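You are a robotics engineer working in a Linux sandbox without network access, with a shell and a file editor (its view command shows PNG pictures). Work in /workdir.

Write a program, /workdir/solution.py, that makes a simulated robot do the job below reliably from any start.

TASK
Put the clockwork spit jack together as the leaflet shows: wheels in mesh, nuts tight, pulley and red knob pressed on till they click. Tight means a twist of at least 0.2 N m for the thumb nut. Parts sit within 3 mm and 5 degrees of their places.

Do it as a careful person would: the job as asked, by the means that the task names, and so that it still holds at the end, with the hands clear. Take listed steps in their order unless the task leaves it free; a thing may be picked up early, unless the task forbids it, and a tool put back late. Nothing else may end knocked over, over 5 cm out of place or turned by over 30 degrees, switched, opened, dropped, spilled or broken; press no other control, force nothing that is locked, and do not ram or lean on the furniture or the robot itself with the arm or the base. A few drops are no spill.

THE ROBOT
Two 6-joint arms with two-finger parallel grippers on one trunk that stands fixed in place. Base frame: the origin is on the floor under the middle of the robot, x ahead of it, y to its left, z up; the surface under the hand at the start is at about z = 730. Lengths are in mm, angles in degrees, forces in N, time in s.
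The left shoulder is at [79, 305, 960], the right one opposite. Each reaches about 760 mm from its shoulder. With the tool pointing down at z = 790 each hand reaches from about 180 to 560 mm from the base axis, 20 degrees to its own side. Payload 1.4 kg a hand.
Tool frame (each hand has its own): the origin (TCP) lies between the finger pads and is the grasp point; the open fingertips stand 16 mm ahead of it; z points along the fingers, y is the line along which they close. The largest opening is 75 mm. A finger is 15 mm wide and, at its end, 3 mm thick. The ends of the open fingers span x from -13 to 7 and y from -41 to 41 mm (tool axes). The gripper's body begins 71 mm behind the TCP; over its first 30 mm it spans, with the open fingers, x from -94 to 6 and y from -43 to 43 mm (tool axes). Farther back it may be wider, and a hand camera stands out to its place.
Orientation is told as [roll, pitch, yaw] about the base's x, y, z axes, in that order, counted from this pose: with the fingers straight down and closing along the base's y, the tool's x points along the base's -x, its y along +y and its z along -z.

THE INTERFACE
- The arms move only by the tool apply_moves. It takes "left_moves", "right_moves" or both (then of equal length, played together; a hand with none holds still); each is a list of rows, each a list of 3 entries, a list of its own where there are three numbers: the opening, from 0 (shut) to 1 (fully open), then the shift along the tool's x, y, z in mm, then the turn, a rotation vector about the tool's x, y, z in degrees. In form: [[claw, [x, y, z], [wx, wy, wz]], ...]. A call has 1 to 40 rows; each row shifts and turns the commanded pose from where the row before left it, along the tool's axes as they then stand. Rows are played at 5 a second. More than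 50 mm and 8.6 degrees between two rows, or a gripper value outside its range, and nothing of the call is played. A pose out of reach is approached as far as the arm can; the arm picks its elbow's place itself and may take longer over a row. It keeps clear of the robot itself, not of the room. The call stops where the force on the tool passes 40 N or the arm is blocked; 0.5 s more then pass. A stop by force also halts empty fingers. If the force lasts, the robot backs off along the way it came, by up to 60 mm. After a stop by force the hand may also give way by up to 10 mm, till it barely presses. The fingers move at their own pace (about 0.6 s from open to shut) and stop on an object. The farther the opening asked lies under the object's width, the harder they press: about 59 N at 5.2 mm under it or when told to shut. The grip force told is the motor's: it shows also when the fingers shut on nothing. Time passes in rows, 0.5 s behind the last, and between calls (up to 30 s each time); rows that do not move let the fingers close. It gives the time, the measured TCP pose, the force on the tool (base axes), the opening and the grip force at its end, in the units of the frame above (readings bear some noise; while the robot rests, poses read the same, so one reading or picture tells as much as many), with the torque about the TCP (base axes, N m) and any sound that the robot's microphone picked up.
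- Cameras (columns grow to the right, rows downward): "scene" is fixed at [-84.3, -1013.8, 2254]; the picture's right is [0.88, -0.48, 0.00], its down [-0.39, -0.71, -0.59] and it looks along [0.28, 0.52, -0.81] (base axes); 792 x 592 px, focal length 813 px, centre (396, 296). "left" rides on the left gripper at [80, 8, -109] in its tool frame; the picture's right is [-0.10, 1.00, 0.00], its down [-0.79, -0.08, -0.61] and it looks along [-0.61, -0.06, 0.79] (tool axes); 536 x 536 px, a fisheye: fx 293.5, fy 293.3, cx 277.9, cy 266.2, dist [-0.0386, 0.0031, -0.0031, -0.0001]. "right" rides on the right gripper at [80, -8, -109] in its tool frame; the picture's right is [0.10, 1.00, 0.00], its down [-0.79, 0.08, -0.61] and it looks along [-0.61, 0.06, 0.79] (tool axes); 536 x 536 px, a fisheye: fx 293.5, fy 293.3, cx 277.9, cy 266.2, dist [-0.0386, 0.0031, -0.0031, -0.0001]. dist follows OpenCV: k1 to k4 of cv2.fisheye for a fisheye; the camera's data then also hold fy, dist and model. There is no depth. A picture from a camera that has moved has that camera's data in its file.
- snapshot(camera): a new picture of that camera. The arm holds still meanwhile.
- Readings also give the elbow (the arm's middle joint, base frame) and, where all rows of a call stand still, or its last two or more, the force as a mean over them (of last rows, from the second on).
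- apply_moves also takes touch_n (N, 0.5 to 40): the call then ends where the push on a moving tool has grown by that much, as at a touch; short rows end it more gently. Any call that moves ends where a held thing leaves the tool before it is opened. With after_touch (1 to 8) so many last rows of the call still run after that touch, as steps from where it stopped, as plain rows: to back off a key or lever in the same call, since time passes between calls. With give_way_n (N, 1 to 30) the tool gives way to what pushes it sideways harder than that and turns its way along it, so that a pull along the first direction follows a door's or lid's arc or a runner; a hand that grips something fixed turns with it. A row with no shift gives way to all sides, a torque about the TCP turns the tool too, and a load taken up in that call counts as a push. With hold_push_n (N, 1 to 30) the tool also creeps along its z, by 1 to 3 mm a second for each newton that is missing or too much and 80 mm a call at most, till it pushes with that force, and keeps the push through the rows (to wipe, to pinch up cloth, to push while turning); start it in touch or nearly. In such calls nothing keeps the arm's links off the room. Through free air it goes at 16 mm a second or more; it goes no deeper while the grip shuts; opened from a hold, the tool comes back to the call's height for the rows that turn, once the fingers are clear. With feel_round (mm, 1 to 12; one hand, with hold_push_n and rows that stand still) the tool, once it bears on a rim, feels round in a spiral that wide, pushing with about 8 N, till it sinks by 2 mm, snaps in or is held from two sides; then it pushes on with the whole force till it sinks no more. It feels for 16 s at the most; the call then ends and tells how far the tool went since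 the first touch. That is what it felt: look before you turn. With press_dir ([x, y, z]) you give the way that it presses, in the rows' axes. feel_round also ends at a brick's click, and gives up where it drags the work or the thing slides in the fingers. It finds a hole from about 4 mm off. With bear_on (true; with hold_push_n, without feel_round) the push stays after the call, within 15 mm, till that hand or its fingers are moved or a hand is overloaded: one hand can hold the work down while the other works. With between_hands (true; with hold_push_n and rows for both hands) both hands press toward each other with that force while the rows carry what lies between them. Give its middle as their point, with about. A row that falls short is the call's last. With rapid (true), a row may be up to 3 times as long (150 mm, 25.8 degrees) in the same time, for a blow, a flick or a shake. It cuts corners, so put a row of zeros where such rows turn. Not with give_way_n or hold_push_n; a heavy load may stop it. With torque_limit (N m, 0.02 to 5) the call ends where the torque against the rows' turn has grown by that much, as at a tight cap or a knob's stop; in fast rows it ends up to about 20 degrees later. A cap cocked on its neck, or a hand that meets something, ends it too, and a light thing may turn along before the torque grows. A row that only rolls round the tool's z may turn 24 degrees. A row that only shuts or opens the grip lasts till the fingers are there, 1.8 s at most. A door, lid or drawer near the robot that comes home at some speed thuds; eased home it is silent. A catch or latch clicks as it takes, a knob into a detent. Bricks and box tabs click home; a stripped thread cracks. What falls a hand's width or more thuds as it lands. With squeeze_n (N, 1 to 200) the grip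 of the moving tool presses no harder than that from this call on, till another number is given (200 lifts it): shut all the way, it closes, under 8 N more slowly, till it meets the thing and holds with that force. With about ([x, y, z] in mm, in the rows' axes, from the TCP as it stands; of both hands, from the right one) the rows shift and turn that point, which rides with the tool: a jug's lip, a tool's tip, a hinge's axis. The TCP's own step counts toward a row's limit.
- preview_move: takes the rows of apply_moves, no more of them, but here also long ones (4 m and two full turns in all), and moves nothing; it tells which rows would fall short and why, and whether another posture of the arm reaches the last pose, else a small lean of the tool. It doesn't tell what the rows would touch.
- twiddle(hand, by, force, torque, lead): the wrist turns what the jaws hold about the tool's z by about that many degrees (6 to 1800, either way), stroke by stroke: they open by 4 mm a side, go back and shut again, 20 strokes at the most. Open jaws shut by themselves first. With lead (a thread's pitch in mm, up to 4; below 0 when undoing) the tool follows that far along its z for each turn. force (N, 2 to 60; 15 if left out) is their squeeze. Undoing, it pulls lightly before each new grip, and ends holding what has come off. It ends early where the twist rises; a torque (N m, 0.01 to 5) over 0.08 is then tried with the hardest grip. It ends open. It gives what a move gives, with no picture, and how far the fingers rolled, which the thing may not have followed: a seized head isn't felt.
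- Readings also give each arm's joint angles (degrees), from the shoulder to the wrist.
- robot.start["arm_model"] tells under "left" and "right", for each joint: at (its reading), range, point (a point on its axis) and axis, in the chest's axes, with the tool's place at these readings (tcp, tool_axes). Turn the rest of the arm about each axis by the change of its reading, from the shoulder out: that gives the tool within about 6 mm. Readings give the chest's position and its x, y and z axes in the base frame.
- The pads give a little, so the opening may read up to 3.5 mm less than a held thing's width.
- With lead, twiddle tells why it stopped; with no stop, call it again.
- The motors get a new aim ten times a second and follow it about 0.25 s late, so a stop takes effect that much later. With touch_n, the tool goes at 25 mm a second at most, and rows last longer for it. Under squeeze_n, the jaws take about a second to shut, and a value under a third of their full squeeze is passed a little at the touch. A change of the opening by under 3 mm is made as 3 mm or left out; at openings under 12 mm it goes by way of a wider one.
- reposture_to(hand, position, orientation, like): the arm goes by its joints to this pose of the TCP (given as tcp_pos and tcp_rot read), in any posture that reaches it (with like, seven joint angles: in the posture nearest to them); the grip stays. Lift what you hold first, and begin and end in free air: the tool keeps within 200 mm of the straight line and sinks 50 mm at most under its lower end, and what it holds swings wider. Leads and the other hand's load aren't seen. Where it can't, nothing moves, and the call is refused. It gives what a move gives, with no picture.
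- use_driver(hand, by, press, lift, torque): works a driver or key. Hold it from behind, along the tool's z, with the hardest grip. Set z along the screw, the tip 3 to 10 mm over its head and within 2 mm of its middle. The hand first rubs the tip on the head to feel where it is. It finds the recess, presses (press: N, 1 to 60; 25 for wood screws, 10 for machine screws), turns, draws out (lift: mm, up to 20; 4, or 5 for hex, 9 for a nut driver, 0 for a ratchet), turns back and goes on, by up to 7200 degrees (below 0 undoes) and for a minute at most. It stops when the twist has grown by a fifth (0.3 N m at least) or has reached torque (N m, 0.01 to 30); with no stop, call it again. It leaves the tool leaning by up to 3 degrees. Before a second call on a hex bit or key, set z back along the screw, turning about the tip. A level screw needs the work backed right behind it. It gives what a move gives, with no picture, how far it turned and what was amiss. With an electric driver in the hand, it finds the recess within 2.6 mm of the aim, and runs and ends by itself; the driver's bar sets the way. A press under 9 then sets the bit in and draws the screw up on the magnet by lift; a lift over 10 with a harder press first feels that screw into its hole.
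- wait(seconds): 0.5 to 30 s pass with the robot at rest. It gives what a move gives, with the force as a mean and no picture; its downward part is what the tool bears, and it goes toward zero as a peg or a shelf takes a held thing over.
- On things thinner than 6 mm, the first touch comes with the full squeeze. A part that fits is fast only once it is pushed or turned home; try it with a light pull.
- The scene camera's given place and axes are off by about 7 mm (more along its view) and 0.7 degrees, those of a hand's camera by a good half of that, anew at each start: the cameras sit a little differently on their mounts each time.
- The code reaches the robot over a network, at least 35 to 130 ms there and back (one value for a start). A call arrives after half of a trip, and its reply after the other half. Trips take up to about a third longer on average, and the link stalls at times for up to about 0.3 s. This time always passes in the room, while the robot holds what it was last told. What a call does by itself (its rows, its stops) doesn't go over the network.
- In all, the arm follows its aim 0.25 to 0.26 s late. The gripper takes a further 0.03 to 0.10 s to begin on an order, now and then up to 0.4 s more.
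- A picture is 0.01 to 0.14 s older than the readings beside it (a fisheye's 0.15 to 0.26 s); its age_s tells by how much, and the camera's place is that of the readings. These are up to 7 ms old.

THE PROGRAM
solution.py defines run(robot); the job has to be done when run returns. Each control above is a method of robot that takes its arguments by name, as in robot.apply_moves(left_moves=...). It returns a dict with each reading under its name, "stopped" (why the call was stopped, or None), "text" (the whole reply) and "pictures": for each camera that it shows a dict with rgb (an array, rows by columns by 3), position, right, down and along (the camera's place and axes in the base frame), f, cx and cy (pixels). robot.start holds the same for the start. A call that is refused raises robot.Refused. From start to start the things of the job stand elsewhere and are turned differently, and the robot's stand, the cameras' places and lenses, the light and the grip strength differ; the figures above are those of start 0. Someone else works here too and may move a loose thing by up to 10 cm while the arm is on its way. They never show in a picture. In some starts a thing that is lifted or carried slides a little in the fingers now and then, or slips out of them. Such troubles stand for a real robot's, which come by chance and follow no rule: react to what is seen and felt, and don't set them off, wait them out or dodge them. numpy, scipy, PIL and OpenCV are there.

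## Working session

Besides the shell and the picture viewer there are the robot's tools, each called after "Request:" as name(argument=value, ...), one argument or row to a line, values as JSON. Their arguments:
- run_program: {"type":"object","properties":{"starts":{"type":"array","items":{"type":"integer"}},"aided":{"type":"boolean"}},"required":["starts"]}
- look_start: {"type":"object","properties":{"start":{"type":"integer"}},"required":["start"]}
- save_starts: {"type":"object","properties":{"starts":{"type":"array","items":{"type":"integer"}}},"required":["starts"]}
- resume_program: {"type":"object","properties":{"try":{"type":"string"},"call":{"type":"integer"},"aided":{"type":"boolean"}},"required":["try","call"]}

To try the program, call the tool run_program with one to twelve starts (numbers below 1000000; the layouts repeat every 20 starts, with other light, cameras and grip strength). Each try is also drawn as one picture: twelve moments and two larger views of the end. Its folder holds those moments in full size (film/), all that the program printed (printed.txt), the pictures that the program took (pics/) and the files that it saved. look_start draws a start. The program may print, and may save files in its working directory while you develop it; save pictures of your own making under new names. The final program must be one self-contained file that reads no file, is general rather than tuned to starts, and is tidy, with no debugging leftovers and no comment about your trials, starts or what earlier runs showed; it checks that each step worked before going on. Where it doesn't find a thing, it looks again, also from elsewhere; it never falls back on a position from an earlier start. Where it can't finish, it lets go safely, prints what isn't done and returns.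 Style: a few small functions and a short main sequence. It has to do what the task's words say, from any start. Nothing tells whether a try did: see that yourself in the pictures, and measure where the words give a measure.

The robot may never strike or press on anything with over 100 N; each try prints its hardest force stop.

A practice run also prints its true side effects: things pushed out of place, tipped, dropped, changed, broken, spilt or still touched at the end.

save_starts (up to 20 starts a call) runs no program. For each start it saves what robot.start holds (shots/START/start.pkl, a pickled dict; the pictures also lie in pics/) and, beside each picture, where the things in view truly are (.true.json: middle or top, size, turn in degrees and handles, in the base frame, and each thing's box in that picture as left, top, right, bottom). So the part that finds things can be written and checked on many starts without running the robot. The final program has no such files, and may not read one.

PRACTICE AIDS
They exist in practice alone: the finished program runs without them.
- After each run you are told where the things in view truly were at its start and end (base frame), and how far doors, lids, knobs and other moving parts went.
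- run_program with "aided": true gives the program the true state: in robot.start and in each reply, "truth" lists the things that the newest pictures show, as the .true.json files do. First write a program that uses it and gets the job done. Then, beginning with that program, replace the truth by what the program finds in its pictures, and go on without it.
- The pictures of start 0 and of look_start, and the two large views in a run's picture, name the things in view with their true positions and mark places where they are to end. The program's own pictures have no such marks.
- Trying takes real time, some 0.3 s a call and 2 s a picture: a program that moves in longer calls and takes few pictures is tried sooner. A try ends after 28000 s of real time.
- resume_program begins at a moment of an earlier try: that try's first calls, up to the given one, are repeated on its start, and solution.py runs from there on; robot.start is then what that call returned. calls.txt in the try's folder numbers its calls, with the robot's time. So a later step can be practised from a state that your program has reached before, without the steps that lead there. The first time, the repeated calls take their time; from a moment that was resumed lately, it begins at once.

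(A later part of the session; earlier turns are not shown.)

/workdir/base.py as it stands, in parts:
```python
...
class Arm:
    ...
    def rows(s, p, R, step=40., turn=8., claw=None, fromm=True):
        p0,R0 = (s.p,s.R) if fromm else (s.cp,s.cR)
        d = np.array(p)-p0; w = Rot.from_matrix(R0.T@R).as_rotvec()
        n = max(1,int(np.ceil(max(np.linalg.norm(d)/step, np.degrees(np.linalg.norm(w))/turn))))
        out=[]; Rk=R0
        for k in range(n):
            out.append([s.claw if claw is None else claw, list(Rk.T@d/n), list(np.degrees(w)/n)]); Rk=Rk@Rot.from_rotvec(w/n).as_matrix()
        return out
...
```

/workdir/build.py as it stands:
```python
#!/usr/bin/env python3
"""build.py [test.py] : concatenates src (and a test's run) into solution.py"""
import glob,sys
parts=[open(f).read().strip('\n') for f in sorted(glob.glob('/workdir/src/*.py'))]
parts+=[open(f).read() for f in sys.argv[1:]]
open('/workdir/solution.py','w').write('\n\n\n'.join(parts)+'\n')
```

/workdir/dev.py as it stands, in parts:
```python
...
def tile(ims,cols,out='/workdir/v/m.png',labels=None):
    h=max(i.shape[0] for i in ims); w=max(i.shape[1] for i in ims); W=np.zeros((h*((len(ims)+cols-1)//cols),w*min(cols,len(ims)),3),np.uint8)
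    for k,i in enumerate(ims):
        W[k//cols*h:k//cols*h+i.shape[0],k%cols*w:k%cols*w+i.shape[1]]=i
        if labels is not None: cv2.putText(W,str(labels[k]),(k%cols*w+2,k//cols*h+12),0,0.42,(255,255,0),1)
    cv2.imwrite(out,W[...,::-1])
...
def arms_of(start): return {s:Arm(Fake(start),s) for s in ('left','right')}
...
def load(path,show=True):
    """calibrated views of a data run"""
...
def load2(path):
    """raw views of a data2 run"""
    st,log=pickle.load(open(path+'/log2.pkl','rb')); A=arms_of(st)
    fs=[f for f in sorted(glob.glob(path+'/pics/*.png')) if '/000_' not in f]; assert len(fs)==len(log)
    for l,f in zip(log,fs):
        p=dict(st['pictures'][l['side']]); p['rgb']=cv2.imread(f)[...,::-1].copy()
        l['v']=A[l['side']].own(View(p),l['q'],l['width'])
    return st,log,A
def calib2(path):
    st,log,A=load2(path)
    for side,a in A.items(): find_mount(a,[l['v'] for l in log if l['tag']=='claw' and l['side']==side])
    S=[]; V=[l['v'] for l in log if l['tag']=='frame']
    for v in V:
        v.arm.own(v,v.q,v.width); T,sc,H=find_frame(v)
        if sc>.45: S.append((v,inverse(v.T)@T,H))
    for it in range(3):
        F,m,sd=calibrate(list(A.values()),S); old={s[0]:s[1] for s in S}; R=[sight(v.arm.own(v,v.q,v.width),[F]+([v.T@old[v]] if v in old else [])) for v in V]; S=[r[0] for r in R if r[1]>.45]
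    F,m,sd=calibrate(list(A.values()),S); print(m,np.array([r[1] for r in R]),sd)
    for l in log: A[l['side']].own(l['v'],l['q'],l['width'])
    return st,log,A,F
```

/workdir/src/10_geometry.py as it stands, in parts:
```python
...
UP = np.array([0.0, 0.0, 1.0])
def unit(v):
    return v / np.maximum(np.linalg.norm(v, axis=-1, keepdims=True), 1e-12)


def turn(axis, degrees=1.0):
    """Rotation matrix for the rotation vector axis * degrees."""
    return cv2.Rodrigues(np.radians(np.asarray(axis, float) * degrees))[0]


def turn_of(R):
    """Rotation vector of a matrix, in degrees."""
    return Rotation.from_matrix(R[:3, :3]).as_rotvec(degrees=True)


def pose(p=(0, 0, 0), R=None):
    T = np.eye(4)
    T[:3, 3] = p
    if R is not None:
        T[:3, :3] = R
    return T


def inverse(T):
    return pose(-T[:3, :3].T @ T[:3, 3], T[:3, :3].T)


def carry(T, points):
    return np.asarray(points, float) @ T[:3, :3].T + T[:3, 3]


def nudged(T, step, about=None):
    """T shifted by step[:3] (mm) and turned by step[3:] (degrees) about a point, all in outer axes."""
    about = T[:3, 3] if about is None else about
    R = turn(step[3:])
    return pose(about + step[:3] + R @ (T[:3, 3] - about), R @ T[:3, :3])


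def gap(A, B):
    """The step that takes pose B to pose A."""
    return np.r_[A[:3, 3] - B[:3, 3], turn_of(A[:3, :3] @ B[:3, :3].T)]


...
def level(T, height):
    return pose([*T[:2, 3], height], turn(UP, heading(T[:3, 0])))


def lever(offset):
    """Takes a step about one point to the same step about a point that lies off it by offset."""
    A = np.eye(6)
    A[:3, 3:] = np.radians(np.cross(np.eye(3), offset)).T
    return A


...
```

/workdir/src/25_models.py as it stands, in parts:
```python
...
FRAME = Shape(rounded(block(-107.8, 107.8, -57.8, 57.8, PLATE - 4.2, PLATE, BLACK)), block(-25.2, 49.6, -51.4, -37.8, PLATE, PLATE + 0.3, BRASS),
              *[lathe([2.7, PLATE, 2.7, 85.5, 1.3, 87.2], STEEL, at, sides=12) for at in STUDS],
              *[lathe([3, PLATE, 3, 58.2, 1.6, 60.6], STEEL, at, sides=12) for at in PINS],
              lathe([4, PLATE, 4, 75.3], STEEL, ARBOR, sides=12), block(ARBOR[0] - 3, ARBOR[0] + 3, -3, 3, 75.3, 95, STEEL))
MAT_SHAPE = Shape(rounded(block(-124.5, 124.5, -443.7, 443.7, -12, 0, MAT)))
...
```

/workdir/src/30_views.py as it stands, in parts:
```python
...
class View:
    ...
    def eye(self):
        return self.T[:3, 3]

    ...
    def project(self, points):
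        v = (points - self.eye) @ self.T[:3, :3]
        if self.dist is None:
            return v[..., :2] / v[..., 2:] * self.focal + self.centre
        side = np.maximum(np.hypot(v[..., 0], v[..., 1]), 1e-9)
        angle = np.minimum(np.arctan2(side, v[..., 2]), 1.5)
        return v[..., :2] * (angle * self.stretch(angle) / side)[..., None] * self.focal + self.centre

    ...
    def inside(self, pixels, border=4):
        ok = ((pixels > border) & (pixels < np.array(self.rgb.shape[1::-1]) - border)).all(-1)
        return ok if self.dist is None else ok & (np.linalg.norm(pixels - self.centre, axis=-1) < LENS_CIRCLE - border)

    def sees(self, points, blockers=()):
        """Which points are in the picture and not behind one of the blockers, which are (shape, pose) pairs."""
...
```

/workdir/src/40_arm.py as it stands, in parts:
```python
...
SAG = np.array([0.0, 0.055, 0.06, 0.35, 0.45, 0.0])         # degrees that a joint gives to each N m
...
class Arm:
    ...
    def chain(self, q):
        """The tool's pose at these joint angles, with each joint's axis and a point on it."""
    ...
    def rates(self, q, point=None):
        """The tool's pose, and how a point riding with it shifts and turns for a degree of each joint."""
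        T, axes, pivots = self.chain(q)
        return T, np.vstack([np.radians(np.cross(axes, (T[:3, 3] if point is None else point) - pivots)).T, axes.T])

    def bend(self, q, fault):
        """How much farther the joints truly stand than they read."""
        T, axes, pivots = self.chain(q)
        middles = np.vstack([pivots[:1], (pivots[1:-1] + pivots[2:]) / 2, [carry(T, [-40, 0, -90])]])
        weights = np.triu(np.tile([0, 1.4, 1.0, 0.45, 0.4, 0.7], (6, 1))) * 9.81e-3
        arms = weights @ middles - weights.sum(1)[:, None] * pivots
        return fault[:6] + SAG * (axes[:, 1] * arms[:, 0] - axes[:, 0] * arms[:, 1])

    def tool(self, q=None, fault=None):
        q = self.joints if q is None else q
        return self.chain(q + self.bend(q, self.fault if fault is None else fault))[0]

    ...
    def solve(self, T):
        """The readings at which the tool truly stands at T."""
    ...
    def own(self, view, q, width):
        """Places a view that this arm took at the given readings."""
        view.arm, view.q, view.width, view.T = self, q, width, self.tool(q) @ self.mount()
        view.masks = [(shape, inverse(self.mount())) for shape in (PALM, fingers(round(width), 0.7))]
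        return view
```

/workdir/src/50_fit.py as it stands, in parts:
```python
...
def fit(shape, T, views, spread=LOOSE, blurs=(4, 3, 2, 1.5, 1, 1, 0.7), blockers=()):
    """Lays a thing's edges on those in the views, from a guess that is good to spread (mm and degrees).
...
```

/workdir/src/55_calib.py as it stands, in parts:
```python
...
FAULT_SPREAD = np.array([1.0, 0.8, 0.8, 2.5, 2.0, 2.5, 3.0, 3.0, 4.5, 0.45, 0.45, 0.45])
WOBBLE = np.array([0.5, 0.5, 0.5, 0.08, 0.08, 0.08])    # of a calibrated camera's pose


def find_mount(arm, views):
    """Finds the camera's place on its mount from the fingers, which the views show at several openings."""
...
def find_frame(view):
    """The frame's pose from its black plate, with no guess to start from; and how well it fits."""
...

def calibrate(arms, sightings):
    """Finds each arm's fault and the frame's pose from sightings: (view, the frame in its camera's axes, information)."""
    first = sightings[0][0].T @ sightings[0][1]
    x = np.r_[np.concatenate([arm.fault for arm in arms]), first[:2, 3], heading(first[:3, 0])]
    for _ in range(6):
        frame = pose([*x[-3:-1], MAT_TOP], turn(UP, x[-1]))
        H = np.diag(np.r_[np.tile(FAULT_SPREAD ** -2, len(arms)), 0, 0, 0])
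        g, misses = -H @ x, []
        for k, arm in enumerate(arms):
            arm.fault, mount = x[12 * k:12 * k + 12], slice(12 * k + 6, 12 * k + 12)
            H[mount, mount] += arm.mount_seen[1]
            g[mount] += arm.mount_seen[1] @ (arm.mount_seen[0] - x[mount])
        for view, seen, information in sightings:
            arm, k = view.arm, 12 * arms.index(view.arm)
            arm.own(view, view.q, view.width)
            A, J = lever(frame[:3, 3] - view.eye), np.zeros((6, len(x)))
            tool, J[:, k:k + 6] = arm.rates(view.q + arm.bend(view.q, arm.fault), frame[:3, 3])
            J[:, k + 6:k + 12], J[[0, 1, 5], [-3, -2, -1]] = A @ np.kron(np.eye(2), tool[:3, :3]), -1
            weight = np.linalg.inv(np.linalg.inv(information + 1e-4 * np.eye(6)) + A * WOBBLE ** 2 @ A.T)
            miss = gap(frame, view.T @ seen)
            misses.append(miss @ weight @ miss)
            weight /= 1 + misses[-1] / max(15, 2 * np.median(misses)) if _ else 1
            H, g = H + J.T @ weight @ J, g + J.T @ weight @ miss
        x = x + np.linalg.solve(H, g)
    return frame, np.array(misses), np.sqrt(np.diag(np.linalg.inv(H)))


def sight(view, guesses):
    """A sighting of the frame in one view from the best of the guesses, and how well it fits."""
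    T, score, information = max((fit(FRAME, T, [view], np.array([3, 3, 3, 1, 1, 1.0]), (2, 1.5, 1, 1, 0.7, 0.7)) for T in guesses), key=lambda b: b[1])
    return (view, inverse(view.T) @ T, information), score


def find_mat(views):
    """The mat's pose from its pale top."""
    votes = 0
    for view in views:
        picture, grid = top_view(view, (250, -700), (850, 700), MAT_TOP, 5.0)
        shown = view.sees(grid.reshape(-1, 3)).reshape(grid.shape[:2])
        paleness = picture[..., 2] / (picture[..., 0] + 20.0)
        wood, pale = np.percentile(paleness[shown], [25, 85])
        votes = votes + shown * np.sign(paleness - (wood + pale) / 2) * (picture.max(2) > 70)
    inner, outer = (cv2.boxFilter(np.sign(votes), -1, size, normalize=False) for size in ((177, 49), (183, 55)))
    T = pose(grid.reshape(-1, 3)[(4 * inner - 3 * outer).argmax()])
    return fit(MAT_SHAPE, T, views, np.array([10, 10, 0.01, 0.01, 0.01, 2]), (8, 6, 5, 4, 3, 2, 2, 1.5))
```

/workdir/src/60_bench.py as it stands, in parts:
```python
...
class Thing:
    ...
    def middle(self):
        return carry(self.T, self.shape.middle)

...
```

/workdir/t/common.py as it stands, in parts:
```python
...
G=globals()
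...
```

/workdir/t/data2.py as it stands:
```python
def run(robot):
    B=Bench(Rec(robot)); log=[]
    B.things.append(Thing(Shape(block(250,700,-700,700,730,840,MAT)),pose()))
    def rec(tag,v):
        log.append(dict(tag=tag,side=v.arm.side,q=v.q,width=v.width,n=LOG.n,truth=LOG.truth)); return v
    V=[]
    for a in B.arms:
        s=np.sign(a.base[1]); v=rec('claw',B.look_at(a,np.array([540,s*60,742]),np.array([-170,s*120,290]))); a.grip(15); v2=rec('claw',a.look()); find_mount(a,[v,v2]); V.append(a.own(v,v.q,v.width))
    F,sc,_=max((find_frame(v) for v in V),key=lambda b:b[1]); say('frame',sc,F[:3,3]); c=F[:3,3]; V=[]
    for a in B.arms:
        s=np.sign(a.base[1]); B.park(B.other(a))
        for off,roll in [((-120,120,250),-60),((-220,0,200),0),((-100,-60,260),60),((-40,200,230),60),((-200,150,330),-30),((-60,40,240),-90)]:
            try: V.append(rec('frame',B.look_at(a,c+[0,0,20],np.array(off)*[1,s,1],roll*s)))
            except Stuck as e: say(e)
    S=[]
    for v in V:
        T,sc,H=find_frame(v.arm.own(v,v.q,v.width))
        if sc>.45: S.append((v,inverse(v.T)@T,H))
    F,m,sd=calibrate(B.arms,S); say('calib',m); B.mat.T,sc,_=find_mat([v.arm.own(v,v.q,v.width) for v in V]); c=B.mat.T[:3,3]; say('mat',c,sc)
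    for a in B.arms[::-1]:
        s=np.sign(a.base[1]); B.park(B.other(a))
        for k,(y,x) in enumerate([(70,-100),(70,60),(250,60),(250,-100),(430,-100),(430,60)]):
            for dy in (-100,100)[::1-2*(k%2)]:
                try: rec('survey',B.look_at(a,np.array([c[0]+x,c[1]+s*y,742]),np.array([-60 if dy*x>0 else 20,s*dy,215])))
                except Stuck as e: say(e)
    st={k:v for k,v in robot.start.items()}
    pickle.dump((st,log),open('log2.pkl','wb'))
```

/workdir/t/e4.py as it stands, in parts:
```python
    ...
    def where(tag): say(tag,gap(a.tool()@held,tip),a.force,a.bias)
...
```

```bash
cd /workdir; grep '##' runs/026_start*/log.txt runs/027_start*/log.txt | cut -c6-170
```

```text
026_start0/log.txt:[8] ## frame 0.7383043070494697 [ 504.8 -120.8  738.1]
026_start0/log.txt:[35] ## calib [ 8.9 15.6 25.5  9.1  8.7 36.5  3.3  8.6  5.   5.2  4.8 18.1]
026_start0/log.txt:[35] ## mat [ 486.  -118.1  742. ] 0.7651317683341854
026_start1/log.txt:[8] ## frame 0.6653436790050961 [576.1 190.9 732.9]
026_start1/log.txt:[35] ## calib [ 1.3 14.7  2.6  3.9  1.9  1.2  5.1  1.6  5.9  4.6  9.   1.9]
026_start1/log.txt:[35] ## mat [519.3 656.5 742. ] 0.4299626196654073
026_start1/log.txt:[35] ## the hand finds no place to look from
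026_start1/log.txt:[35] ## the hand finds no place to look from
026_start1/log.txt:[35] ## the hand finds no place to look from
026_start1/log.txt:[35] ## the hand finds no place to look from
026_start1/log.txt:[35] ## the hand finds no place to look from
026_start1/log.txt:[39] ## the hand finds no place to look from
026_start1/log.txt:[46] ## the hand finds no place to look from
026_start1/log.txt:[58] ## the hand finds no place to look from
026_start1/log.txt:[58] ## the hand finds no place to look from
026_start1/log.txt:[63] ## the hand finds no place to look from
026_start1/log.txt:[63] ## the hand finds no place to look from
026_start1/log.txt:[63] ## the hand finds no place to look from
026_start2/log.txt:[8] ## frame 0.7105795392056838 [560.4  27.5 739.7]
026_start2/log.txt:[36] ## calib [0.5 3.2 1.2 2.3 6.  4.2 3.6 3.2 4.9 4.8 8.3 2.4]
026_start2/log.txt:[36] ## mat [537.4  31.8 742. ] 0.7868676150449169
026_start3/log.txt:[8] ## frame 0.695029905037118 [499.8 -20.4 736.3]
026_start3/log.txt:[36] ## calib [ 3.1  7.9  3.8 13.6  3.8  6.  10.5 15.3  6.3 20.7  5.9 13.4]
026_start3/log.txt:[36] ## mat [486.2 -15.  742. ] 0.7201929462801182
026_start4/log.txt:[8] ## frame 0.703535057897237 [598.2 -77.3 732.5]
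026_start4/log.txt:[36] ## calib [1.7 0.7 2.1 5.6 3.6 2.8 1.2 2.4 4.5 1.2 2.8 0.7]
026_start4/log.txt:[36] ## mat [596.  -73.3 742. ] 0.7945328419477489
026_start5/log.txt:[8] ## frame 0.6734346359500157 [533.7 -20.3 723.7]
026_start5/log.txt:[35] ## calib [ 3.5  3.1  1.2  4.4  9.1 13.6 32.7 19.8  5.7 17.6]
026_start5/log.txt:[35] ## mat [547.  -43.7 742. ] 0.6860054438326612
026_start6/log.txt:[8] ## frame 0.743577765242749 [546.8  73.8 733.8]
026_start6/log.txt:[36] ## calib [ 1.8  4.6  2.7  1.5  2.5  3.   1.9  2.8  5.1 11.5  6.4  3.5]
026_start6/log.txt:[36] ## mat [540.8  87.9 742. ] 0.7639353704502567
026_start7/log.txt:[8] ## frame 0.6856319582141016 [640.1 -68.6 735.4]
026_start7/log.txt:[36] ## calib [ 8.2  5.9  3.1 13.2  5.2  1.3  4.   2.7  1.9  1.3  1.4]
026_start7/log.txt:[36] ## mat [579.6 -93.3 742. ] 0.7403349625373647
026_start8/log.txt:[8] ## frame 0.7271483844335259 [ 537.7 -120.   726. ]
026_start8/log.txt:[35] ## calib [ 5.4  4.2  1.7  7.3  3.   4.4  6.6  3.9 19.8  4.3  9.6]
026_start8/log.txt:[35] ## mat [ 545.3 -131.6  742. ] 0.7206052757895371
026_start9/log.txt:[8] ## frame 0.7107598350378033 [497.2 131.7 732.4]
026_start9/log.txt:[36] ## calib [ 1.3  4.9  3.1  2.8  2.6  4.5  3.8  6.5  0.6 10.7  4.5  3.9]
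026_start9/log.txt:[36] ## mat [499.5 129.1 742. ] 0.7408971523240252
027_start10/log.txt:[8] ## frame 0.7157452003553535 [536.1 -73.9 716.8]
027_start10/log.txt:[35] ## calib [ 6.   2.9  1.4 12.7  4.1  6.4  4.1  4.1  3.8]
027_start10/log.txt:[35] ## mat [552.3 -99.1 742. ] 0.7038141974966592
027_start11/log.txt:[8] ## frame 0.7143549149693532 [601.5 -69.1 730.1]
027_start11/log.txt:[35] ## calib [1.9 0.3 1.8 1.5 3.4 1.  1.6 4.3 3.6 2.6 4.4 1.3]
027_start11/log.txt:[35] ## mat [592.7 -79.4 742. ] 0.7801556076677895
027_start12/log.txt:[8] ## frame 0.722671730395248 [492.9  81.7 729.2]
027_start12/log.txt:[35] ## calib [ 2.6 22.4  5.5  2.7  4.6 16.2  7.9  7.9  5.4 65.3 10.2  7.2]
027_start12/log.txt:[35] ## mat [499.1  70.6 742. ] 0.6932795315499067
027_start13/log.txt:[8] ## frame 0.700098071180224 [504.  -32.9 739. ]
027_start13/log.txt:[36] ## calib [ 2.5 14.6  3.9 12.6  3.3  6.5  3.4  4.   1.5 10.1  6.9  2.4]
027_start13/log.txt:[36] ## mat [498.5  -5.4 742. ] 0.7694091361047494
027_start14/log.txt:[8] ## frame 0.7607745523018962 [548.2  26.1 733.2]
027_start14/log.txt:[36] ## calib [ 0.6  3.3  6.7  1.4  1.4  1.8 10.   6.5 11.9  6.3  7.6]
027_start14/log.txt:[36] ## mat [538.2  15.3 742. ] 0.8156825132908575
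027_start15/log.txt:[8] ## frame 0.6664413515233127 [542.4  19.  720.7]
027_start15/log.txt:[35] ## calib [1.4 3.5 6.3 4.4 7.8 4.6 4.3 3.3 0.9 6.1]
027_start15/log.txt:[35] ## mat [557.6  17.8 742. ] 0.7733594348981866
027_start16/log.txt:[8] ## frame 0.6703964470998869 [559.1 -10.1 737.4]
027_start16/log.txt:[35] ## calib [0.9 3.6 4.2 6.3 2.2 6.9 2.6 1.4 6.5 6.7 4.9]
027_start16/log.txt:[35] ## mat [548.2  -4.9 742. ] 0.7034907996373877
027_start17/log.txt:[8] ## frame 0.6791914878749842 [545.4 183.  731.5]
027_start17/log.txt:[35] ## calib [ 0.9  3.2  1.3  1.3  0.8  2.7  9.8 15.3  7.8 12.4  7.4  6.9]
027_start17/log.txt:[35] ## mat [553.  186.2 742. ] 0.7497761042025668
027_start17/log.txt:[42] ## the hand finds no place to look from
027_start18/log.txt:[8] ## frame 0.7373259119455887 [539.8 -85.8 721.9]
027_start18/log.txt:[35] ## calib [ 4.   3.2  5.8 11.3 18.6  2.7  4.7  2.8  3.2  4.7  6.9  5.5]
027_start18/log.txt:[35] ## mat [554.9 -52.2 742. ] 0.7273271330093359
027_start19/log.txt:[8] ## frame 0.7488226797569769 [545.5 -30.7 736.1]
027_start19/log.txt:[35] ## calib [1.6 4.3 2.  4.5 4.5 5.3 2.8 6.2 3.1 5.3 3.8 4.8]
027_start19/log.txt:[35] ## mat [542.1 -25.1 742. ] 0.7866133511223992
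```

```bash
cd /workdir && python3 - <<'EOF'
s=open('src/55_calib.py').read()
s=s.replace('''def find_mat(views):
    """The mat's pose from its pale top."""''','''def find_mat(views, near):
    """The mat's pose from its pale top; its middle lies near the given point."""''')
s=s.replace('''    T = pose(grid.reshape(-1, 3)[(4 * inner - 3 * outer).argmax()])''','''    T = pose(grid.reshape(-1, 3)[np.where(np.linalg.norm(grid - near, axis=2) < 150, 4 * inner - 3 * outer, -np.inf).argmax()])''')
open('src/55_calib.py','w').write(s)
EOF
cat >> dev.py <<'EOF'
NAMES={'spring barrel':barrel,'large wheel':large_wheel,'small wheel':small_wheel,'fan fly':fly,'steel pillar':pillar,'brass bridge':bridge,'ratchet':ratchet,'steel pawl':pawl,'winding key':key,'bronze bell':bell,'thumb nut':nut,'boxwood pulley':pulley,'bell knob':knob,'jack frame':frame}
def rundir(n): return sorted(glob.glob(f'/workdir/runs/02[678]_start{n}'))[-1]
def truth_of(st,log):
    out=[]
    for th in [st['truth']]+[l['truth'] for l in log]:
        for t in th:
            if t['name'] in NAMES and not any(o['name']==t['name'] and np.linalg.norm(np.subtract(o['centre'],t['centre']))<5 for o in out): out.append(t)
    return out
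EOF
cat > _t.py <<'EOF'
from dev import *
for n in range(20):
    st,log=pickle.load(open(rundir(n)+'/log2.pkl','rb')); th=truth_of(st,log)
    if n==0: print(th[3],th[7])
    print(n,len(th),[(t['name'].split()[-1],round(t.get('tilt',0)),t['centre'][2],t.get('foot_top_z')) for t in th if t.get('tilt',0)>1 or t['name'] in('boxwood pulley','bell knob')])
EOF
python3 _t.py; sed -i 's/find_mat(\[v.arm.own(v,v.q,v.width) for v in V\])/find_mat([v.arm.own(v,v.q,v.width) for v in V],F[:3,3])/' t/data2.py; python3 build.py t/common.py t/data2.py
```

```text
{'name': 'small wheel', 'centre': [356.0, 267.0, 757.0], 'size': [48.0, 47.0, 55.0], 'yaw': 138.0, 'tilt': 0, 'foot_top_z': [730.0, 785.0]} {'name': 'steel pillar', 'centre': [336.0, 195.0, 737.0], 'size': [16.0, 16.0, 56.0], 'yaw': -91.0, 'tilt': 90, 'foot_top_z': [727.0, 748.0]}
0 18 [('pillar', 90, 737.0, [727.0, 748.0]), ('ratchet', 48, 745.0, [726.0, 764.0]), ('pulley', 0, 748.0, [742.0, 755.0]), ('knob', 0, 750.0, [742.0, 758.0])]
1 16 [('pillar', 90, 737.0, [727.0, 748.0])]
2 16 [('pillar', 90, 737.0, [727.0, 748.0]), ('nut', 27, 740.0, [726.0, 754.0]), ('nut', 30, 740.0, [727.0, 753.0]), ('nut', 10, 751.0, [741.0, 761.0])]
3 16 [('pillar', 90, 737.0, [727.0, 748.0]), ('ratchet', 26, 741.0, [729.0, 753.0]), ('nut', 180, 737.0, [730.0, 745.0])]
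4 18 [('fly', 83, 739.0, [717.0, 762.0]), ('pillar', 90, 737.0, [727.0, 748.0]), ('pillar', 90, 737.0, [727.0, 748.0]), ('bell', 22, 753.0, [727.0, 779.0]), ('pulley', 0, 748.0, [742.0, 755.0]), ('knob', 0, 750.0, [742.0, 758.0])]
5 17 [('wheel', 60, 758.0, [707.0, 808.0]), ('ratchet', 34, 743.0, [727.0, 758.0]), ('nut', 90, 743.0, [727.0, 758.0]), ('pulley', 90, 745.0, [724.0, 766.0])]
6 16 [('nut', 30, 740.0, [726.0, 755.0])]
7 16 [('nut', 90, 743.0, [727.0, 758.0])]
8 17 [('pulley', 0, 748.0, [742.0, 755.0])]
9 18 [('pillar', 90, 737.0, [727.0, 748.0]), ('pulley', 30, 743.0, [729.0, 757.0]), ('knob', 0, 750.0, [742.0, 758.0])]
10 17 [('ratchet', 39, 743.0, [727.0, 760.0]), ('pawl', 45, 743.0, [730.0, 757.0]), ('nut', 32, 740.0, [726.0, 755.0]), ('pulley', 0, 748.0, [742.0, 755.0])]
11 16 [('key', 100, 736.0, [726.0, 746.0])]
12 16 [('pillar', 90, 737.0, [727.0, 748.0]), ('nut', 30, 740.0, [725.0, 755.0])]
13 17 [('nut', 31, 740.0, [726.0, 755.0]), ('nut', 28, 740.0, [726.0, 754.0]), ('pulley', 0, 748.0, [742.0, 755.0])]
14 17 [('key', 100, 736.0, [726.0, 746.0]), ('knob', 0, 750.0, [742.0, 758.0])]
15 18 [('nut', 29, 740.0, [726.0, 754.0]), ('pulley', 0, 748.0, [742.0, 755.0]), ('knob', 0, 750.0, [742.0, 758.0])]
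16 16 [('nut', 90, 743.0, [727.0, 758.0]), ('nut', 90, 743.0, [729.0, 757.0])]
17 17 [('nut', 49, 742.0, [725.0, 759.0]), ('pulley', 35, 744.0, [729.0, 758.0])]
18 17 [('key', 100, 736.0, [726.0, 746.0]), ('nut', 37, 752.0, [737.0, 768.0]), ('pulley', 0, 748.0, [742.0, 755.0])]
19 17 [('nut', 49, 742.0, [724.0, 761.0]), ('pulley', 34, 743.0, [726.0, 761.0])]
```

Request:
run_program(
  starts=[1],
  aided=true,
)

```text
start 1: the program ran to its end; ended at 247 s after 84 calls; force stops 0; side effects: none; picture: runs/028_start1/film.png
truly, at the start (base frame, mm): jack frame middle [576.0, 194.0, 790.0], turned 87.0 degrees; spring barrel middle [570.0, 363.0, 769.0], turned -173.0 degrees; large wheel middle [474.0, 625.0, 766.0], turned -105.0 degrees; small wheel middle [618.0, 475.0, 769.0], turned 92.0 degrees; fan fly middle [427.0, 269.0, 769.0], turned 142.0 degrees; steel pillar middle [382.0, 573.0, 737.0], turned -90.0 degrees; steel pillar middle [408.0, 533.0, 758.0], turned 79.0 degrees; steel pillar middle [499.0, 444.0, 770.0], turned 3.0 degrees; brass bridge middle [584.0, -149.0, 776.0], turned -90.0 degrees; ratchet middle [546.0, 549.0, 746.0], turned 139.0 degrees; steel pawl middle [470.0, 118.0, 746.0], turned 179.0 degrees; winding key middle [496.0, -19.0, 763.0], turned 46.0 degrees; bronze bell middle [440.0, 180.0, 757.0], turned -22.0 degrees; thumb nut middle [497.0, -110.0, 749.0], turned -172.0 degrees; thumb nut middle [423.0, -106.0, 749.0], turned 66.0 degrees; thumb nut middle [430.0, 78.0, 749.0], turned 178.0 degrees
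truly, at the end (base frame, mm): jack frame middle [576.0, 194.0, 790.0], turned 87.0 degrees; spring barrel middle [570.0, 363.0, 769.0], turned -173.0 degrees; large wheel middle [474.0, 625.0, 766.0], turned -105.0 degrees; small wheel middle [618.0, 475.0, 769.0], turned 92.0 degrees; fan fly middle [427.0, 269.0, 769.0], turned 142.0 degrees; steel pillar middle [382.0, 573.0, 737.0], turned -90.0 degrees; steel pillar middle [408.0, 533.0, 758.0], turned 79.0 degrees; steel pillar middle [499.0, 444.0, 770.0], turned 3.0 degrees; brass bridge middle [584.0, -149.0, 776.0], turned -90.0 degrees; ratchet middle [546.0, 549.0, 746.0], turned 139.0 degrees; steel pawl middle [470.0, 118.0, 746.0], turned 179.0 degrees; winding key middle [496.0, -19.0, 763.0], turned 46.0 degrees; bronze bell middle [440.0, 180.0, 757.0], turned -22.0 degrees; thumb nut middle [497.0, -110.0, 749.0], turned -172.0 degrees; thumb nut middle [423.0, -106.0, 749.0], turned 66.0 degrees; thumb nut middle [430.0, 78.0, 749.0], turned 178.0 degrees
```

```bash
cd /workdir && python3 - <<'EOF'
s=open('src/55_calib.py').read()
a=s.index('def calibrate(arms, sightings):'); b=s.index('def find_mat')
s=s[:a]+'''def calibrate(arms, sightings):
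    """Finds each arm's fault, and where the sighted things stand; they are taken to be level."""
    things, size = list(dict.fromkeys(s.thing for s in sightings)), len(FAULT_SPREAD)
    for turns in range(6):
        H = np.diag(np.r_[np.tile(FAULT_SPREAD ** -2, len(arms)), np.full(3 * len(things), 0.01)])
        g, misses = -H @ np.r_[np.concatenate([arm.fault for arm in arms]), np.zeros(3 * len(things))], []
        for k, arm in enumerate(arms):
            mount = slice(size * k + 6, size * k + 12)
            H[mount, mount] += arm.mount_seen[1]
            g[mount] += arm.mount_seen[1] @ (arm.mount_seen[0] - arm.fault[6:12])
        for view, thing, seen, information in sightings:
            arm, k = view.arm, size * arms.index(view.arm)
            arm.own(view, view.q, view.width)
            A, J = lever(thing.T[:3, 3] - view.eye), np.zeros((6, len(g)))
            tool, J[:, k:k + 6] = arm.rates(view.q + arm.bend(view.q, arm.fault), thing.T[:3, 3])
            J[:, k + 6:k + 12] = A @ np.kron(np.eye(2), tool[:3, :3])
            J[[0, 1, 5], size * len(arms) + 3 * things.index(thing) + np.arange(3)] = -1
            weight = np.linalg.inv(np.linalg.inv(information + 1e-4 * np.eye(6)) + A * WOBBLE ** 2 @ A.T)
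            miss = gap(thing.T, view.T @ seen)
            misses.append(miss @ weight @ miss)
            weight /= 1 + misses[-1] / max(15, 2 * np.median(misses)) if turns else 1
            H, g = H + J.T @ weight @ J, g + J.T @ weight @ miss
        steps = np.split(np.linalg.solve(H, g), [size * len(arms)])
        for arm, step in zip(arms, steps[0].reshape(-1, size)):
            arm.fault = arm.fault + step
        for thing, (x, y, yaw) in zip(things, steps[1].reshape(-1, 3)):
            thing.T = nudged(thing.T, np.array([x, y, 0, 0, 0, yaw]))
    return np.array(misses)


def sightings_of(thing, views, blockers=(), spread=np.array([3, 3, 3, 1, 1, 1.0]), blurs=(3, 2, 1.5, 1, 0.7, 0.7)):
    """Where each of the views that show a thing well has it."""
    fits = [(view, *fit(thing.shape, thing.T, [view], spread, blurs, blockers)) for view in views]
    return [Sighting(view, thing, inverse(view.T) @ T, information) for view, T, score, information in fits if score > 0.4]


'''+s[b:]
s=s.replace('''WOBBLE = np.array([0.5, 0.5, 0.5, 0.08, 0.08, 0.08])    # of a calibrated camera's pose
''','''WOBBLE = np.array([0.5, 0.5, 0.5, 0.08, 0.08, 0.08])    # of a calibrated camera's pose
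Sighting = namedtuple("Sighting", "view thing seen information")    # seen is the thing's pose in the camera's axes
''')
open('src/55_calib.py','w').write(s)
d=open('dev.py').read()
a=d.index('def calib2'); b=d.index('NAMES=')
d=d[:a]+'''def calib2(path):
    st,log,A=load2(path)
    for side,a in A.items(): find_mount(a,[l['v'] for l in log if l['tag']=='claw' and l['side']==side])
    V=[l['v'] for l in log if l['tag']=='frame']; fr=Thing(FRAME,None,frame); S=[]
    R=[(v,*find_frame(v.arm.own(v,v.q,v.width))) for v in V]; R=[r for r in R if r[2]>.45]
    way=unit(sum(r[1][:3,0]*r[2] for r in R)); R=[r for r in R if r[1][:3,0]@way>.9]; fr.T=level(R[0][1],742)
    calibrate(list(A.values()),[Sighting(v,fr,inverse(v.T)@T,H) for v,T,sc,H in R])
    for l in log: A[l['side']].own(l['v'],l['q'],l['width'])
    m=calibrate(list(A.values()),sightings_of(fr,V))
    for l in log: A[l['side']].own(l['v'],l['q'],l['width'])
    return st,log,A,fr
'''+d[b:]
open('dev.py','w').write(d)
EOF
cat > _s.py <<'EOF'
from dev import *
def job(n):
    st,log,A,fr=calib2(rundir(n)); V=[l['v'] for l in log if l['tag']!='claw']; th=truth_of(st,log)
    mat=Thing(MAT_SHAPE,find_mat(V,fr.T[:3,3])[0]); t=[t for t in th if 'frame' in t['name']][0]
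    R=mat.T[:3,:3]; W=pose(fr.T[:3,3]-R@[*t['centre'][:2],742],R); things=[]
    for t in th:
        k=NAMES[t['name']]
        if k is frame or t.get('tilt',0)>1: continue
        R=turn(UP,t['yaw']); T=W@pose(t['centre']-R@k.shape.middle,R); T[2,3]=t['foot_top_z'][0]
        if k is bridge: T[2,3]=754
        things.append(Thing(k.shape,T,k)); things[-1].true=t
    fr.true=[t for t in th if 'frame' in t['name']][0]; mat.true=None
    def near(t): return [v for v in V if np.linalg.norm(v.eye-t.middle)<330 and v.sees(t.middle[None])[0] and v.inside(v.project(t.middle),30)]
    for it in range(2):
        S=sightings_of(fr,near(fr))+sightings_of(mat,V,[t.body for t in things+[fr]])
        for t in things:
            vs=near(t)
            if not vs: continue
            t.T,sc,_=fit(t.shape,t.T,vs,np.array([5,5,.01,.01,.01,5]))
            S+=sightings_of(t,vs,[],np.array([2,2,2,.3,.3,.3]),(2,1.5,1,.7,.7))
        m=calibrate(list(A.values()),S)
        for l in log: A[l['side']].own(l['v'],l['q'],l['width'])
        print(n,len(S),np.percentile(m,[25,50,75,90]),turn_of(mat.T)[2:],flush=True)
    allt=things+[fr,mat]
    pickle.dump(dict(S=[(s.view.arm.side,s.view.q,allt.index(s.thing),s.seen,s.information) for s in S],things=[(t.T,t.true) for t in allt],fault={k:a.fault for k,a in A.items()},ms={k:a.mount_seen for k,a in A.items()}),open(f'v/S{n}.pkl','wb'))
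for n in range(int(sys.argv[1]),20,2): job(n)
EOF
export OMP_NUM_THREADS=1 OPENBLAS_NUM_THREADS=1; time (python3 _s.py 0 > v/o0.txt & python3 _s.py 1 > v/o1.txt; wait); cat v/o0.txt v/o1.txt
```

```text
0 138 [ 1.09  3.07  9.25 16.09] [0.08]
0 138 [ 1.13  3.15  9.42 15.97] [-0.02]
2 110 [ 0.82  2.56  5.42 10.29] [0.28]
2 110 [ 0.78  2.62  6.04 10.52] [0.28]
4 118 [ 0.61  2.13  5.77 10.29] [-0.03]
4 123 [ 0.67  2.09  5.72 11.19] [0.13]
6 132 [0.74 1.95 4.42 8.64] [0.06]
6 131 [0.66 2.08 4.47 8.4 ] [0.04]
8 138 [ 0.78  2.52  7.8  16.16] [-0.76]
8 138 [ 0.81  2.46  8.16 16.67] [-0.75]
10 127 [ 0.88  3.09  6.62 10.46] [-1.73]
10 128 [ 0.64  2.83  6.11 11.05] [-1.67]
12 117 [ 0.98  2.43  9.13 20.08] [-1.17]
12 120 [ 0.88  2.23  8.94 18.76] [-1.17]
14 136 [ 0.83  2.32  7.77 14.87] [-1.56]
14 142 [ 0.9   2.35  7.56 14.31] [-1.62]
16 112 [ 1.18  3.34  7.01 13.19] [2.09]
16 115 [ 1.45  3.54  7.37 14.22] [2.11]
18 100 [ 0.91  4.44 11.03 19.24] [1.97]
18 111 [ 1.39  4.34 10.42 23.05] [2.17]
1 145 [ 0.65  2.3   5.84 13.  ] [1.53]
1 143 [ 0.65  2.32  6.2  13.62] [1.49]
3 121 [ 0.8   2.37  8.57 14.7 ] [1.04]
3 119 [ 0.76  2.62  8.79 14.06] [1.05]
5 109 [ 1.03  2.59  6.82 16.5 ] [-2.23]
5 115 [ 0.86  2.45  6.78 16.84] [-2.24]
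7 159 [0.53 1.21 4.49 8.  ] [-1.32]
7 161 [0.48 1.32 4.27 8.89] [-1.24]
9 127 [0.54 2.08 5.4  8.48] [0.01]
9 126 [0.54 2.1  5.31 8.92] [-0.]
11 157 [0.58 1.61 4.21 8.68] [-0.71]
11 160 [0.49 1.7  4.28 8.66] [-0.62]
13 123 [0.67 1.78 5.65 9.97] [2.5]
13 122 [0.61 1.55 5.54 9.66] [2.54]
15 136 [0.66 1.43 4.17 8.65] [-1.1]
15 138 [0.61 1.49 4.41 8.79] [-1.1]
17 129 [ 0.86  1.96  8.11 15.4 ] [0.89]
17 132 [ 0.75  1.82  6.59 15.52] [0.84]
19 131 [ 0.65  2.03  7.3  13.34] [-0.58]
19 129 [ 0.55  2.09  7.27 12.18] [-0.58]
real	1m12.895s
user	2m22.800s
sys	0m0.706s
```

```bash
cd /workdir && cat > _t.py <<'EOF'
from dev import *
import copy
def run(n,variants):
    D=pickle.load(open(f'v/S{n}.pkl','rb')); st,_=pickle.load(open(rundir(n)+'/log2.pkl','rb')); A=arms_of(st); sides=['left','right']
    N=len(D['things']); out=[]
    # linearised: rows per view, extra params
    views={}
    for s in D['S']: views.setdefault((s[0],s[1].tobytes()),[]).append(s)
    names=['chest']*3+['base']*12+['sag']*6+['link']*12+['skew']*24+['play']*6+['gain']*12+['sagb']*12
    sd=np.r_[[1,1,.001],np.tile([2,2,2,.5,.5,.01],2),[.001,.02,.02,.15,.15,.1],np.full(12,1.5),np.full(24,.3),np.full(6,1e-4),np.full(12,.01),np.tile([.001,.02,.02,.15,.15,.1],2)]
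    E=len(sd); nv=len(views); M=24+E+3*N+6*nv; rows=[]
    for vi,((side,_),ss) in enumerate(views.items()):
        a=A[side]; k=sides.index(side); a.fault=D['fault'][side]; q=ss[0][1]; qb=q+a.bend(q,a.fault); C=a.tool(q)@a.mount(); eye=C[:3,3]
        tool,Jq=a.rates(qb,eye); _,axes,piv=a.chain(qb); J=np.zeros((6,M)); J[:,12*k:12*k+6]=Jq; J[:,12*k+6:12*k+12]=np.kron(np.eye(2),tool[:3,:3])
        o=24; J[:,o:o+3]=lever(eye-[0,0,960])[:,3:]; o+=3
        J[:,o+6*k:o+6*k+6]=lever(eye-a.base); o+=12
        tq=(a.bend(q,np.zeros(12)))/np.maximum(SAG,1e-9)
        T_,ax_,pv_=a.chain(q); tq[5]=np.cross(carry(T_,[-10,0,-90])-pv_[5],[0,0,-.7*9.81e-3])@ax_[5]
        J[:,o:o+6]=Jq*tq; o+=6
        for j,(p,r) in enumerate([(piv[1],piv[2]),(piv[2],piv[3])]):
            J[:3,o+6*k+j]=unit(r-p)
        J[:3,o+6*k+2]=axes[1]; J[:3,o+6*k+3]=axes[4]; J[:3,o+6*k+4]=unit(np.cross(axes[1],UP)); J[:3,o+6*k+5]=np.cross(axes[3],axes[4]); o+=12
        for j in range(1,6):
            u=unit(np.cross(axes[j],axes[j-1] if j in(1,4,5) else piv[j]-piv[j-1])); w=np.cross(axes[j],u)
            J[:,o+12*k+2*j]=lever(eye-piv[j])[:,3:]@u; J[:,o+12*k+2*j+1]=lever(eye-piv[j])[:,3:]@w
        o+=24+6
        J[:,o+6*k:o+6*k+6]=Jq*(q-a.zero); o+=12
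        J[:,o+6*k:o+6*k+6]=Jq*tq; o+=12
        J[:,24+E+3*N+6*vi:][:,:6]=np.eye(6)
        for _,_,ti,seen,H in ss:
            T=D['things'][ti][0]; Jt=lever(T[:3,3]-eye)@J; Jt[[0,1,5],24+E+3*ti+np.arange(3)]-=1
            rows.append((Jt,gap(T,C@seen),H))
    for var in variants:
        s=np.r_[np.tile(FAULT_SPREAD,2),np.where([x in var for x in names],sd,1e-5),np.full(3*N,20.),np.tile(WOBBLE,nv)]; x0=np.r_[D['fault']['left'],D['fault']['right'],np.zeros(M-24)]
        x=np.zeros(M)
        for it in range(3):
            H=np.diag(s**-2.); g=-H@x0; c0=x0@H@x0
            for k,sd_ in enumerate(sides):
                m=slice(12*k+6,12*k+12); e=D['ms'][sd_][0]-x0[m]; H[m,m]+=D['ms'][sd_][1]; g[m]+=D['ms'][sd_][1]@e; c0+=e@D['ms'][sd_][1]@e
            Js=[];ms=[]
            for J,m,W in rows:
                r=m-J@x; w=1/(1+r@W@r/15) if it else 1; L=np.linalg.cholesky(W*w+1e-9*np.eye(6)).T; Js.append(L@J); ms.append(L@m)
            Js=np.vstack(Js); ms=np.concatenate(ms); H+=Js.T@Js; g+=Js.T@ms; x=np.linalg.solve(H,g); c=c0+ms@ms-g@x
        ev=c+np.linalg.slogdet(H)[1]+2*np.log(s).sum(); wob=x[-6*nv:].reshape(-1,6)
        out.append([c,ev,np.sqrt((wob[:,:3]**2).mean()),np.sqrt((wob[:,3:]**2).mean())])
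        if var==('chest',): ch=x[24:26]
        if var==('sag',): sg=x[24+15:24+21]
    print(n,ch,sg*100)
    return out
VAR=[(),('chest',),('base',),('sag',),('sagb',),('link',),('skew',),('gain',),('chest','sag'),('chest','sag','link'),('chest','sag','gain'),('chest','sag','skew'),('chest','sag','base'),('chest','sag','base','link','skew','gain')]
R=np.array([run(n,VAR) for n in range(0,20)])
np.set_printoptions(precision=3)
for v,r in zip(VAR,R.mean(0)): print(v,r)
EOF
time python3 _t.py
```

```text
0 [-0.17 -1.04] [  0.    -1.05   0.     4.88 -48.93 -11.24]
1 [ 0.08 -0.85] [ 0.   -0.12  0.25  8.25  4.41 -6.28]
2 [-0.05 -0.56] [ 0.   -2.45 -0.71  7.37 -1.11 -2.01]
3 [-0.09 -0.79] [  0.    -2.85  -0.21  21.63 -31.28  -8.44]
4 [ 0.02 -0.73] [ 0.   -1.36 -0.18 -1.71 -0.97 -5.25]
5 [-0.16 -0.75] [  0.    -1.84  -0.38   9.32 -16.45  -5.8 ]
6 [-0.05 -0.44] [ 0.    0.56 -0.88 13.61  3.89 -5.23]
7 [ 0.08 -0.67] [ 0.   -1.01  0.26  5.44 -1.07 -4.34]
8 [-0.03 -0.84] [  0.    -0.8   -0.53   2.8  -17.26  -6.07]
9 [ 0.08 -0.48] [ 0.   -3.06 -0.45 14.19 -6.93 -1.23]
10 [-0.01 -0.62] [ 0.   -1.15 -0.46 11.34  1.47 -4.61]
11 [ 0.09 -0.67] [ 0.   -1.47  0.02 -2.76 -1.94 -4.48]
12 [ 0.   -0.97] [  0.    -2.17  -0.35  24.88 -16.19  -8.41]
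13 [ 0.1  -0.55] [  0.    -1.4   -0.91  11.21 -31.08  -7.73]
14 [-0.09 -0.76] [  0.     0.43   0.24  25.6   -7.6  -10.08]
15 [-0.14 -0.44] [  0.     0.07  -1.65  -1.31 -14.63  -1.82]
16 [ 0.11 -0.7 ] [ 0.    1.3   0.02  3.45 -8.58 -4.68]
17 [ 0.02 -0.69] [  0.     0.11   0.03   6.01   6.54 -11.88]
18 [ 0.02 -0.87] [  0.    -1.42  -0.46  31.68   1.83 -14.61]
19 [-0.03 -0.85] [ 0.   -1.7  -0.05 14.04 -8.81 -8.81]
() [ 595.743 1460.974    0.491    0.082]
('chest',) [ 479.747 1365.044    0.457    0.063]
('base',) [ 439.217 1334.495    0.402    0.055]
('sag',) [ 585.833 1455.859    0.483    0.08 ]
('sagb',) [ 584.656 1455.986    0.478    0.08 ]
('link',) [ 563.017 1446.465    0.442    0.08 ]
('skew',) [ 550.266 1446.977    0.463    0.071]
('gain',) [ 525.896 1439.802    0.431    0.072]
('chest', 'sag') [ 466.83  1356.331    0.427    0.059]
('chest', 'sag', 'link') [ 426.632 1333.593    0.373    0.055]
('chest', 'sag', 'gain') [ 410.034 1344.185    0.357    0.051]
('chest', 'sag', 'skew') [ 438.935 1358.53     0.399    0.052]
('chest', 'sag', 'base') [ 421.384 1326.06     0.364    0.051]
('chest', 'sag', 'base', 'link', 'skew', 'gain') [ 361.479 1346.273    0.294    0.041]
real	0m5.785s
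user	0m10.971s
sys	0m0.355s
```

```bash
cd /workdir && python3 - <<'EOF'
s=open('_t.py').read()
s=s.replace("        if var==('chest',): ch=x[24:26]\n        if var==('sag',): sg=x[24+15:24+21]\n    print(n,ch,sg*100)\n","        XS.setdefault(var,[]).append((x0+x)[:24+E]); G['names']=names\n")
s=s.replace("import copy","XS={};G={}")
s=s[:s.index("VAR=")]+'''VAR=[('base',),('chest',),('chest','sag','base','link','skew','gain')]
R=np.array([run(n,VAR) for n in range(0,20)])
np.set_printoptions(precision=2)
names=np.array(['fault']*24+G['names'])
for v in VAR:
    X=np.array(XS[v]); print(v)
    for k in ('fault',)+v:
        f=100 if k in('gain','sag') else 1
        print(' ',k,'mean',X.mean(0)[names==k]*f,'\\n     sd',X.std(0)[names==k]*f)
X=np.array(XS[('base',)]); print(X[:,names=='base'])
'''
open('_t2.py','w').write(s)
EOF
python3 _t2.py
```

```text
('base',)
  fault mean [-0.07  0.33 -0.64 -0.12  0.37  0.15  1.58  0.94 -3.12 -0.14 -0.18 -0.03 -0.02  0.47 -0.79 -0.09  0.13 -0.02  0.87  0.41 -0.28  0.02 -0.17 -0.22] 
     sd [1.31 0.26 0.52 2.14 1.09 1.87 2.54 2.56 3.41 0.22 0.28 0.17 1.32 0.36 0.6  2.13 0.83 2.16 3.3  2.24 3.93 0.16 0.2  0.21]
  base mean [-0.14  1.06  1.98  0.14 -0.54  0.   -0.2  -1.1   2.04 -0.11 -0.7  -0.  ] 
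     sd [0.81 0.64 1.7  0.14 0.18 0.   0.84 0.7  1.5  0.09 0.29 0.  ]
('chest',)
  fault mean [-0.15  0.47 -0.78  0.07  0.43  0.09  1.54  1.04 -3.15 -0.1  -0.18  0.   -0.12  0.44 -0.92  0.11  0.2  -0.07  0.89  0.28 -0.35 -0.02 -0.18 -0.27] 
     sd [1.44 0.33 0.49 2.   1.06 1.87 2.53 2.53 3.42 0.22 0.28 0.18 1.47 0.38 0.65 2.01 0.81 2.14 3.29 2.24 3.88 0.16 0.21 0.2 ]
  chest mean [-0.01 -0.71  0.  ] 
     sd [0.09 0.16 0.  ]
('chest', 'sag', 'base', 'link', 'skew', 'gain')
  fault mean [-0.03 -0.06 -0.22  0.08  0.29  0.09  1.54  0.94 -3.08 -0.12 -0.17 -0.05 -0.05  0.16 -0.42 -0.03  0.04 -0.06  0.84  0.47 -0.09  0.02 -0.16 -0.19] 
     sd [1.2  0.34 0.55 1.97 1.06 1.9  2.51 2.53 3.34 0.23 0.29 0.18 1.2  0.31 0.46 2.03 0.82 2.14 3.29 2.23 3.8  0.17 0.19 0.18]
  chest mean [-0.01 -0.63  0.  ] 
     sd [0.1  0.13 0.  ]
  sag mean [ 0.    0.19 -0.19  7.54  1.79  1.35] 
     sd [0.   0.34 0.34 4.78 1.34 1.42]
  base mean [-0.33  1.63 -0.64  0.09 -0.04  0.   -0.12 -1.59 -0.38 -0.01 -0.2  -0.  ] 
     sd [0.79 0.66 0.61 0.14 0.16 0.   0.77 0.71 0.68 0.14 0.2  0.  ]
  link mean [ 0.65  1.21  0.11  0.69  0.69  0.25  0.35  0.79 -0.41  0.02  0.46  0.24] 
     sd [0.64 0.76 0.48 0.27 0.39 0.7  0.81 0.53 0.41 0.43 0.4  0.53]
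  skew mean [ 0.    0.   -0.19  0.   -0.02 -0.03 -0.01  0.09  0.05 -0.03 -0.1  -0.    0.    0.   -0.14 -0.    0.01  0.01 -0.05  0.04  0.15 -0.01  0.02  0.05] 
     sd [0.   0.   0.12 0.11 0.08 0.13 0.08 0.13 0.12 0.04 0.09 0.05 0.   0.   0.11 0.11 0.08 0.07 0.09 0.08 0.09 0.03 0.08 0.07]
  gain mean [ 0.11  0.1   0.14  0.26 -0.01  0.01  0.22  0.17  0.2   0.18 -0.06 -0.  ] 
     sd [0.11 0.46 0.33 0.28 0.21 0.05 0.12 0.28 0.24 0.33 0.17 0.04]
[[ 0.11  1.5  -0.2   0.09 -0.69  0.   -0.67 -1.72  0.54 -0.2  -1.34 -0.  ]
 [ 0.67  0.81 -1.36  0.27 -0.68  0.   -1.16 -0.79  5.38 -0.11 -0.79  0.  ]
 [ 0.25 -0.32  1.25  0.16 -0.05  0.   -0.45  0.29  1.91 -0.06 -0.76  0.  ]
 [ 0.52  0.85 -0.3   0.05 -0.55  0.   -0.86 -0.83  1.86 -0.11 -0.94  0.  ]
 [-0.1   1.93  4.05  0.21 -0.58  0.   -0.26 -1.93  2.18 -0.11 -0.63 -0.  ]
 [-1.42  1.62  1.6  -0.07 -0.54 -0.    1.05 -2.04  2.31 -0.1  -1.01 -0.  ]
 [-0.57  1.49  3.74  0.01 -0.38 -0.    0.35 -1.44  1.84 -0.17 -0.39 -0.  ]
 [-0.82  0.2   1.93  0.19 -0.9  -0.    0.48 -0.11  1.47 -0.14 -0.07 -0.  ]
 [-0.29  1.6   4.67  0.15 -0.44 -0.   -0.21 -1.81  2.47 -0.03 -1.2  -0.  ]
 [-0.27  0.72  1.81  0.19 -0.46 -0.    0.01 -0.63  2.71 -0.11 -0.33  0.  ]
 [-1.08  0.3   3.44  0.08 -0.58 -0.    0.81 -0.45  2.35 -0.1  -0.46 -0.  ]
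 [-0.16  1.    3.84  0.23 -0.59 -0.   -0.14 -1.11  3.45 -0.04 -0.5  -0.  ]
 [-1.17  0.59  2.68  0.15 -0.76 -0.    0.89 -0.76  1.98 -0.17 -0.91 -0.  ]
 [ 1.25 -0.01  0.28  0.05 -0.57  0.   -1.58  0.29  0.95  0.15 -0.55  0.  ]
 [-1.28  1.61  3.04  0.17 -0.42 -0.    0.98 -1.8  -2.16 -0.3  -0.78 -0.  ]
 [-0.54  1.06 -0.47 -0.13 -0.31 -0.    0.29 -1.35  3.12 -0.03 -0.63 -0.  ]
 [ 1.24  2.    3.62  0.3  -0.55  0.   -1.57 -1.81  4.31 -0.03 -0.6   0.  ]
 [ 0.08  1.26  2.21  0.19 -0.46  0.   -0.44 -1.22  2.6  -0.2  -0.65  0.  ]
 [ 1.32  1.72  0.83  0.52 -0.44  0.   -1.68 -1.57  0.81 -0.21 -0.75  0.  ]
 [-0.58  1.25  2.99  0.07 -0.78 -0.    0.2  -1.3   0.76 -0.12 -0.78 -0.  ]]
```

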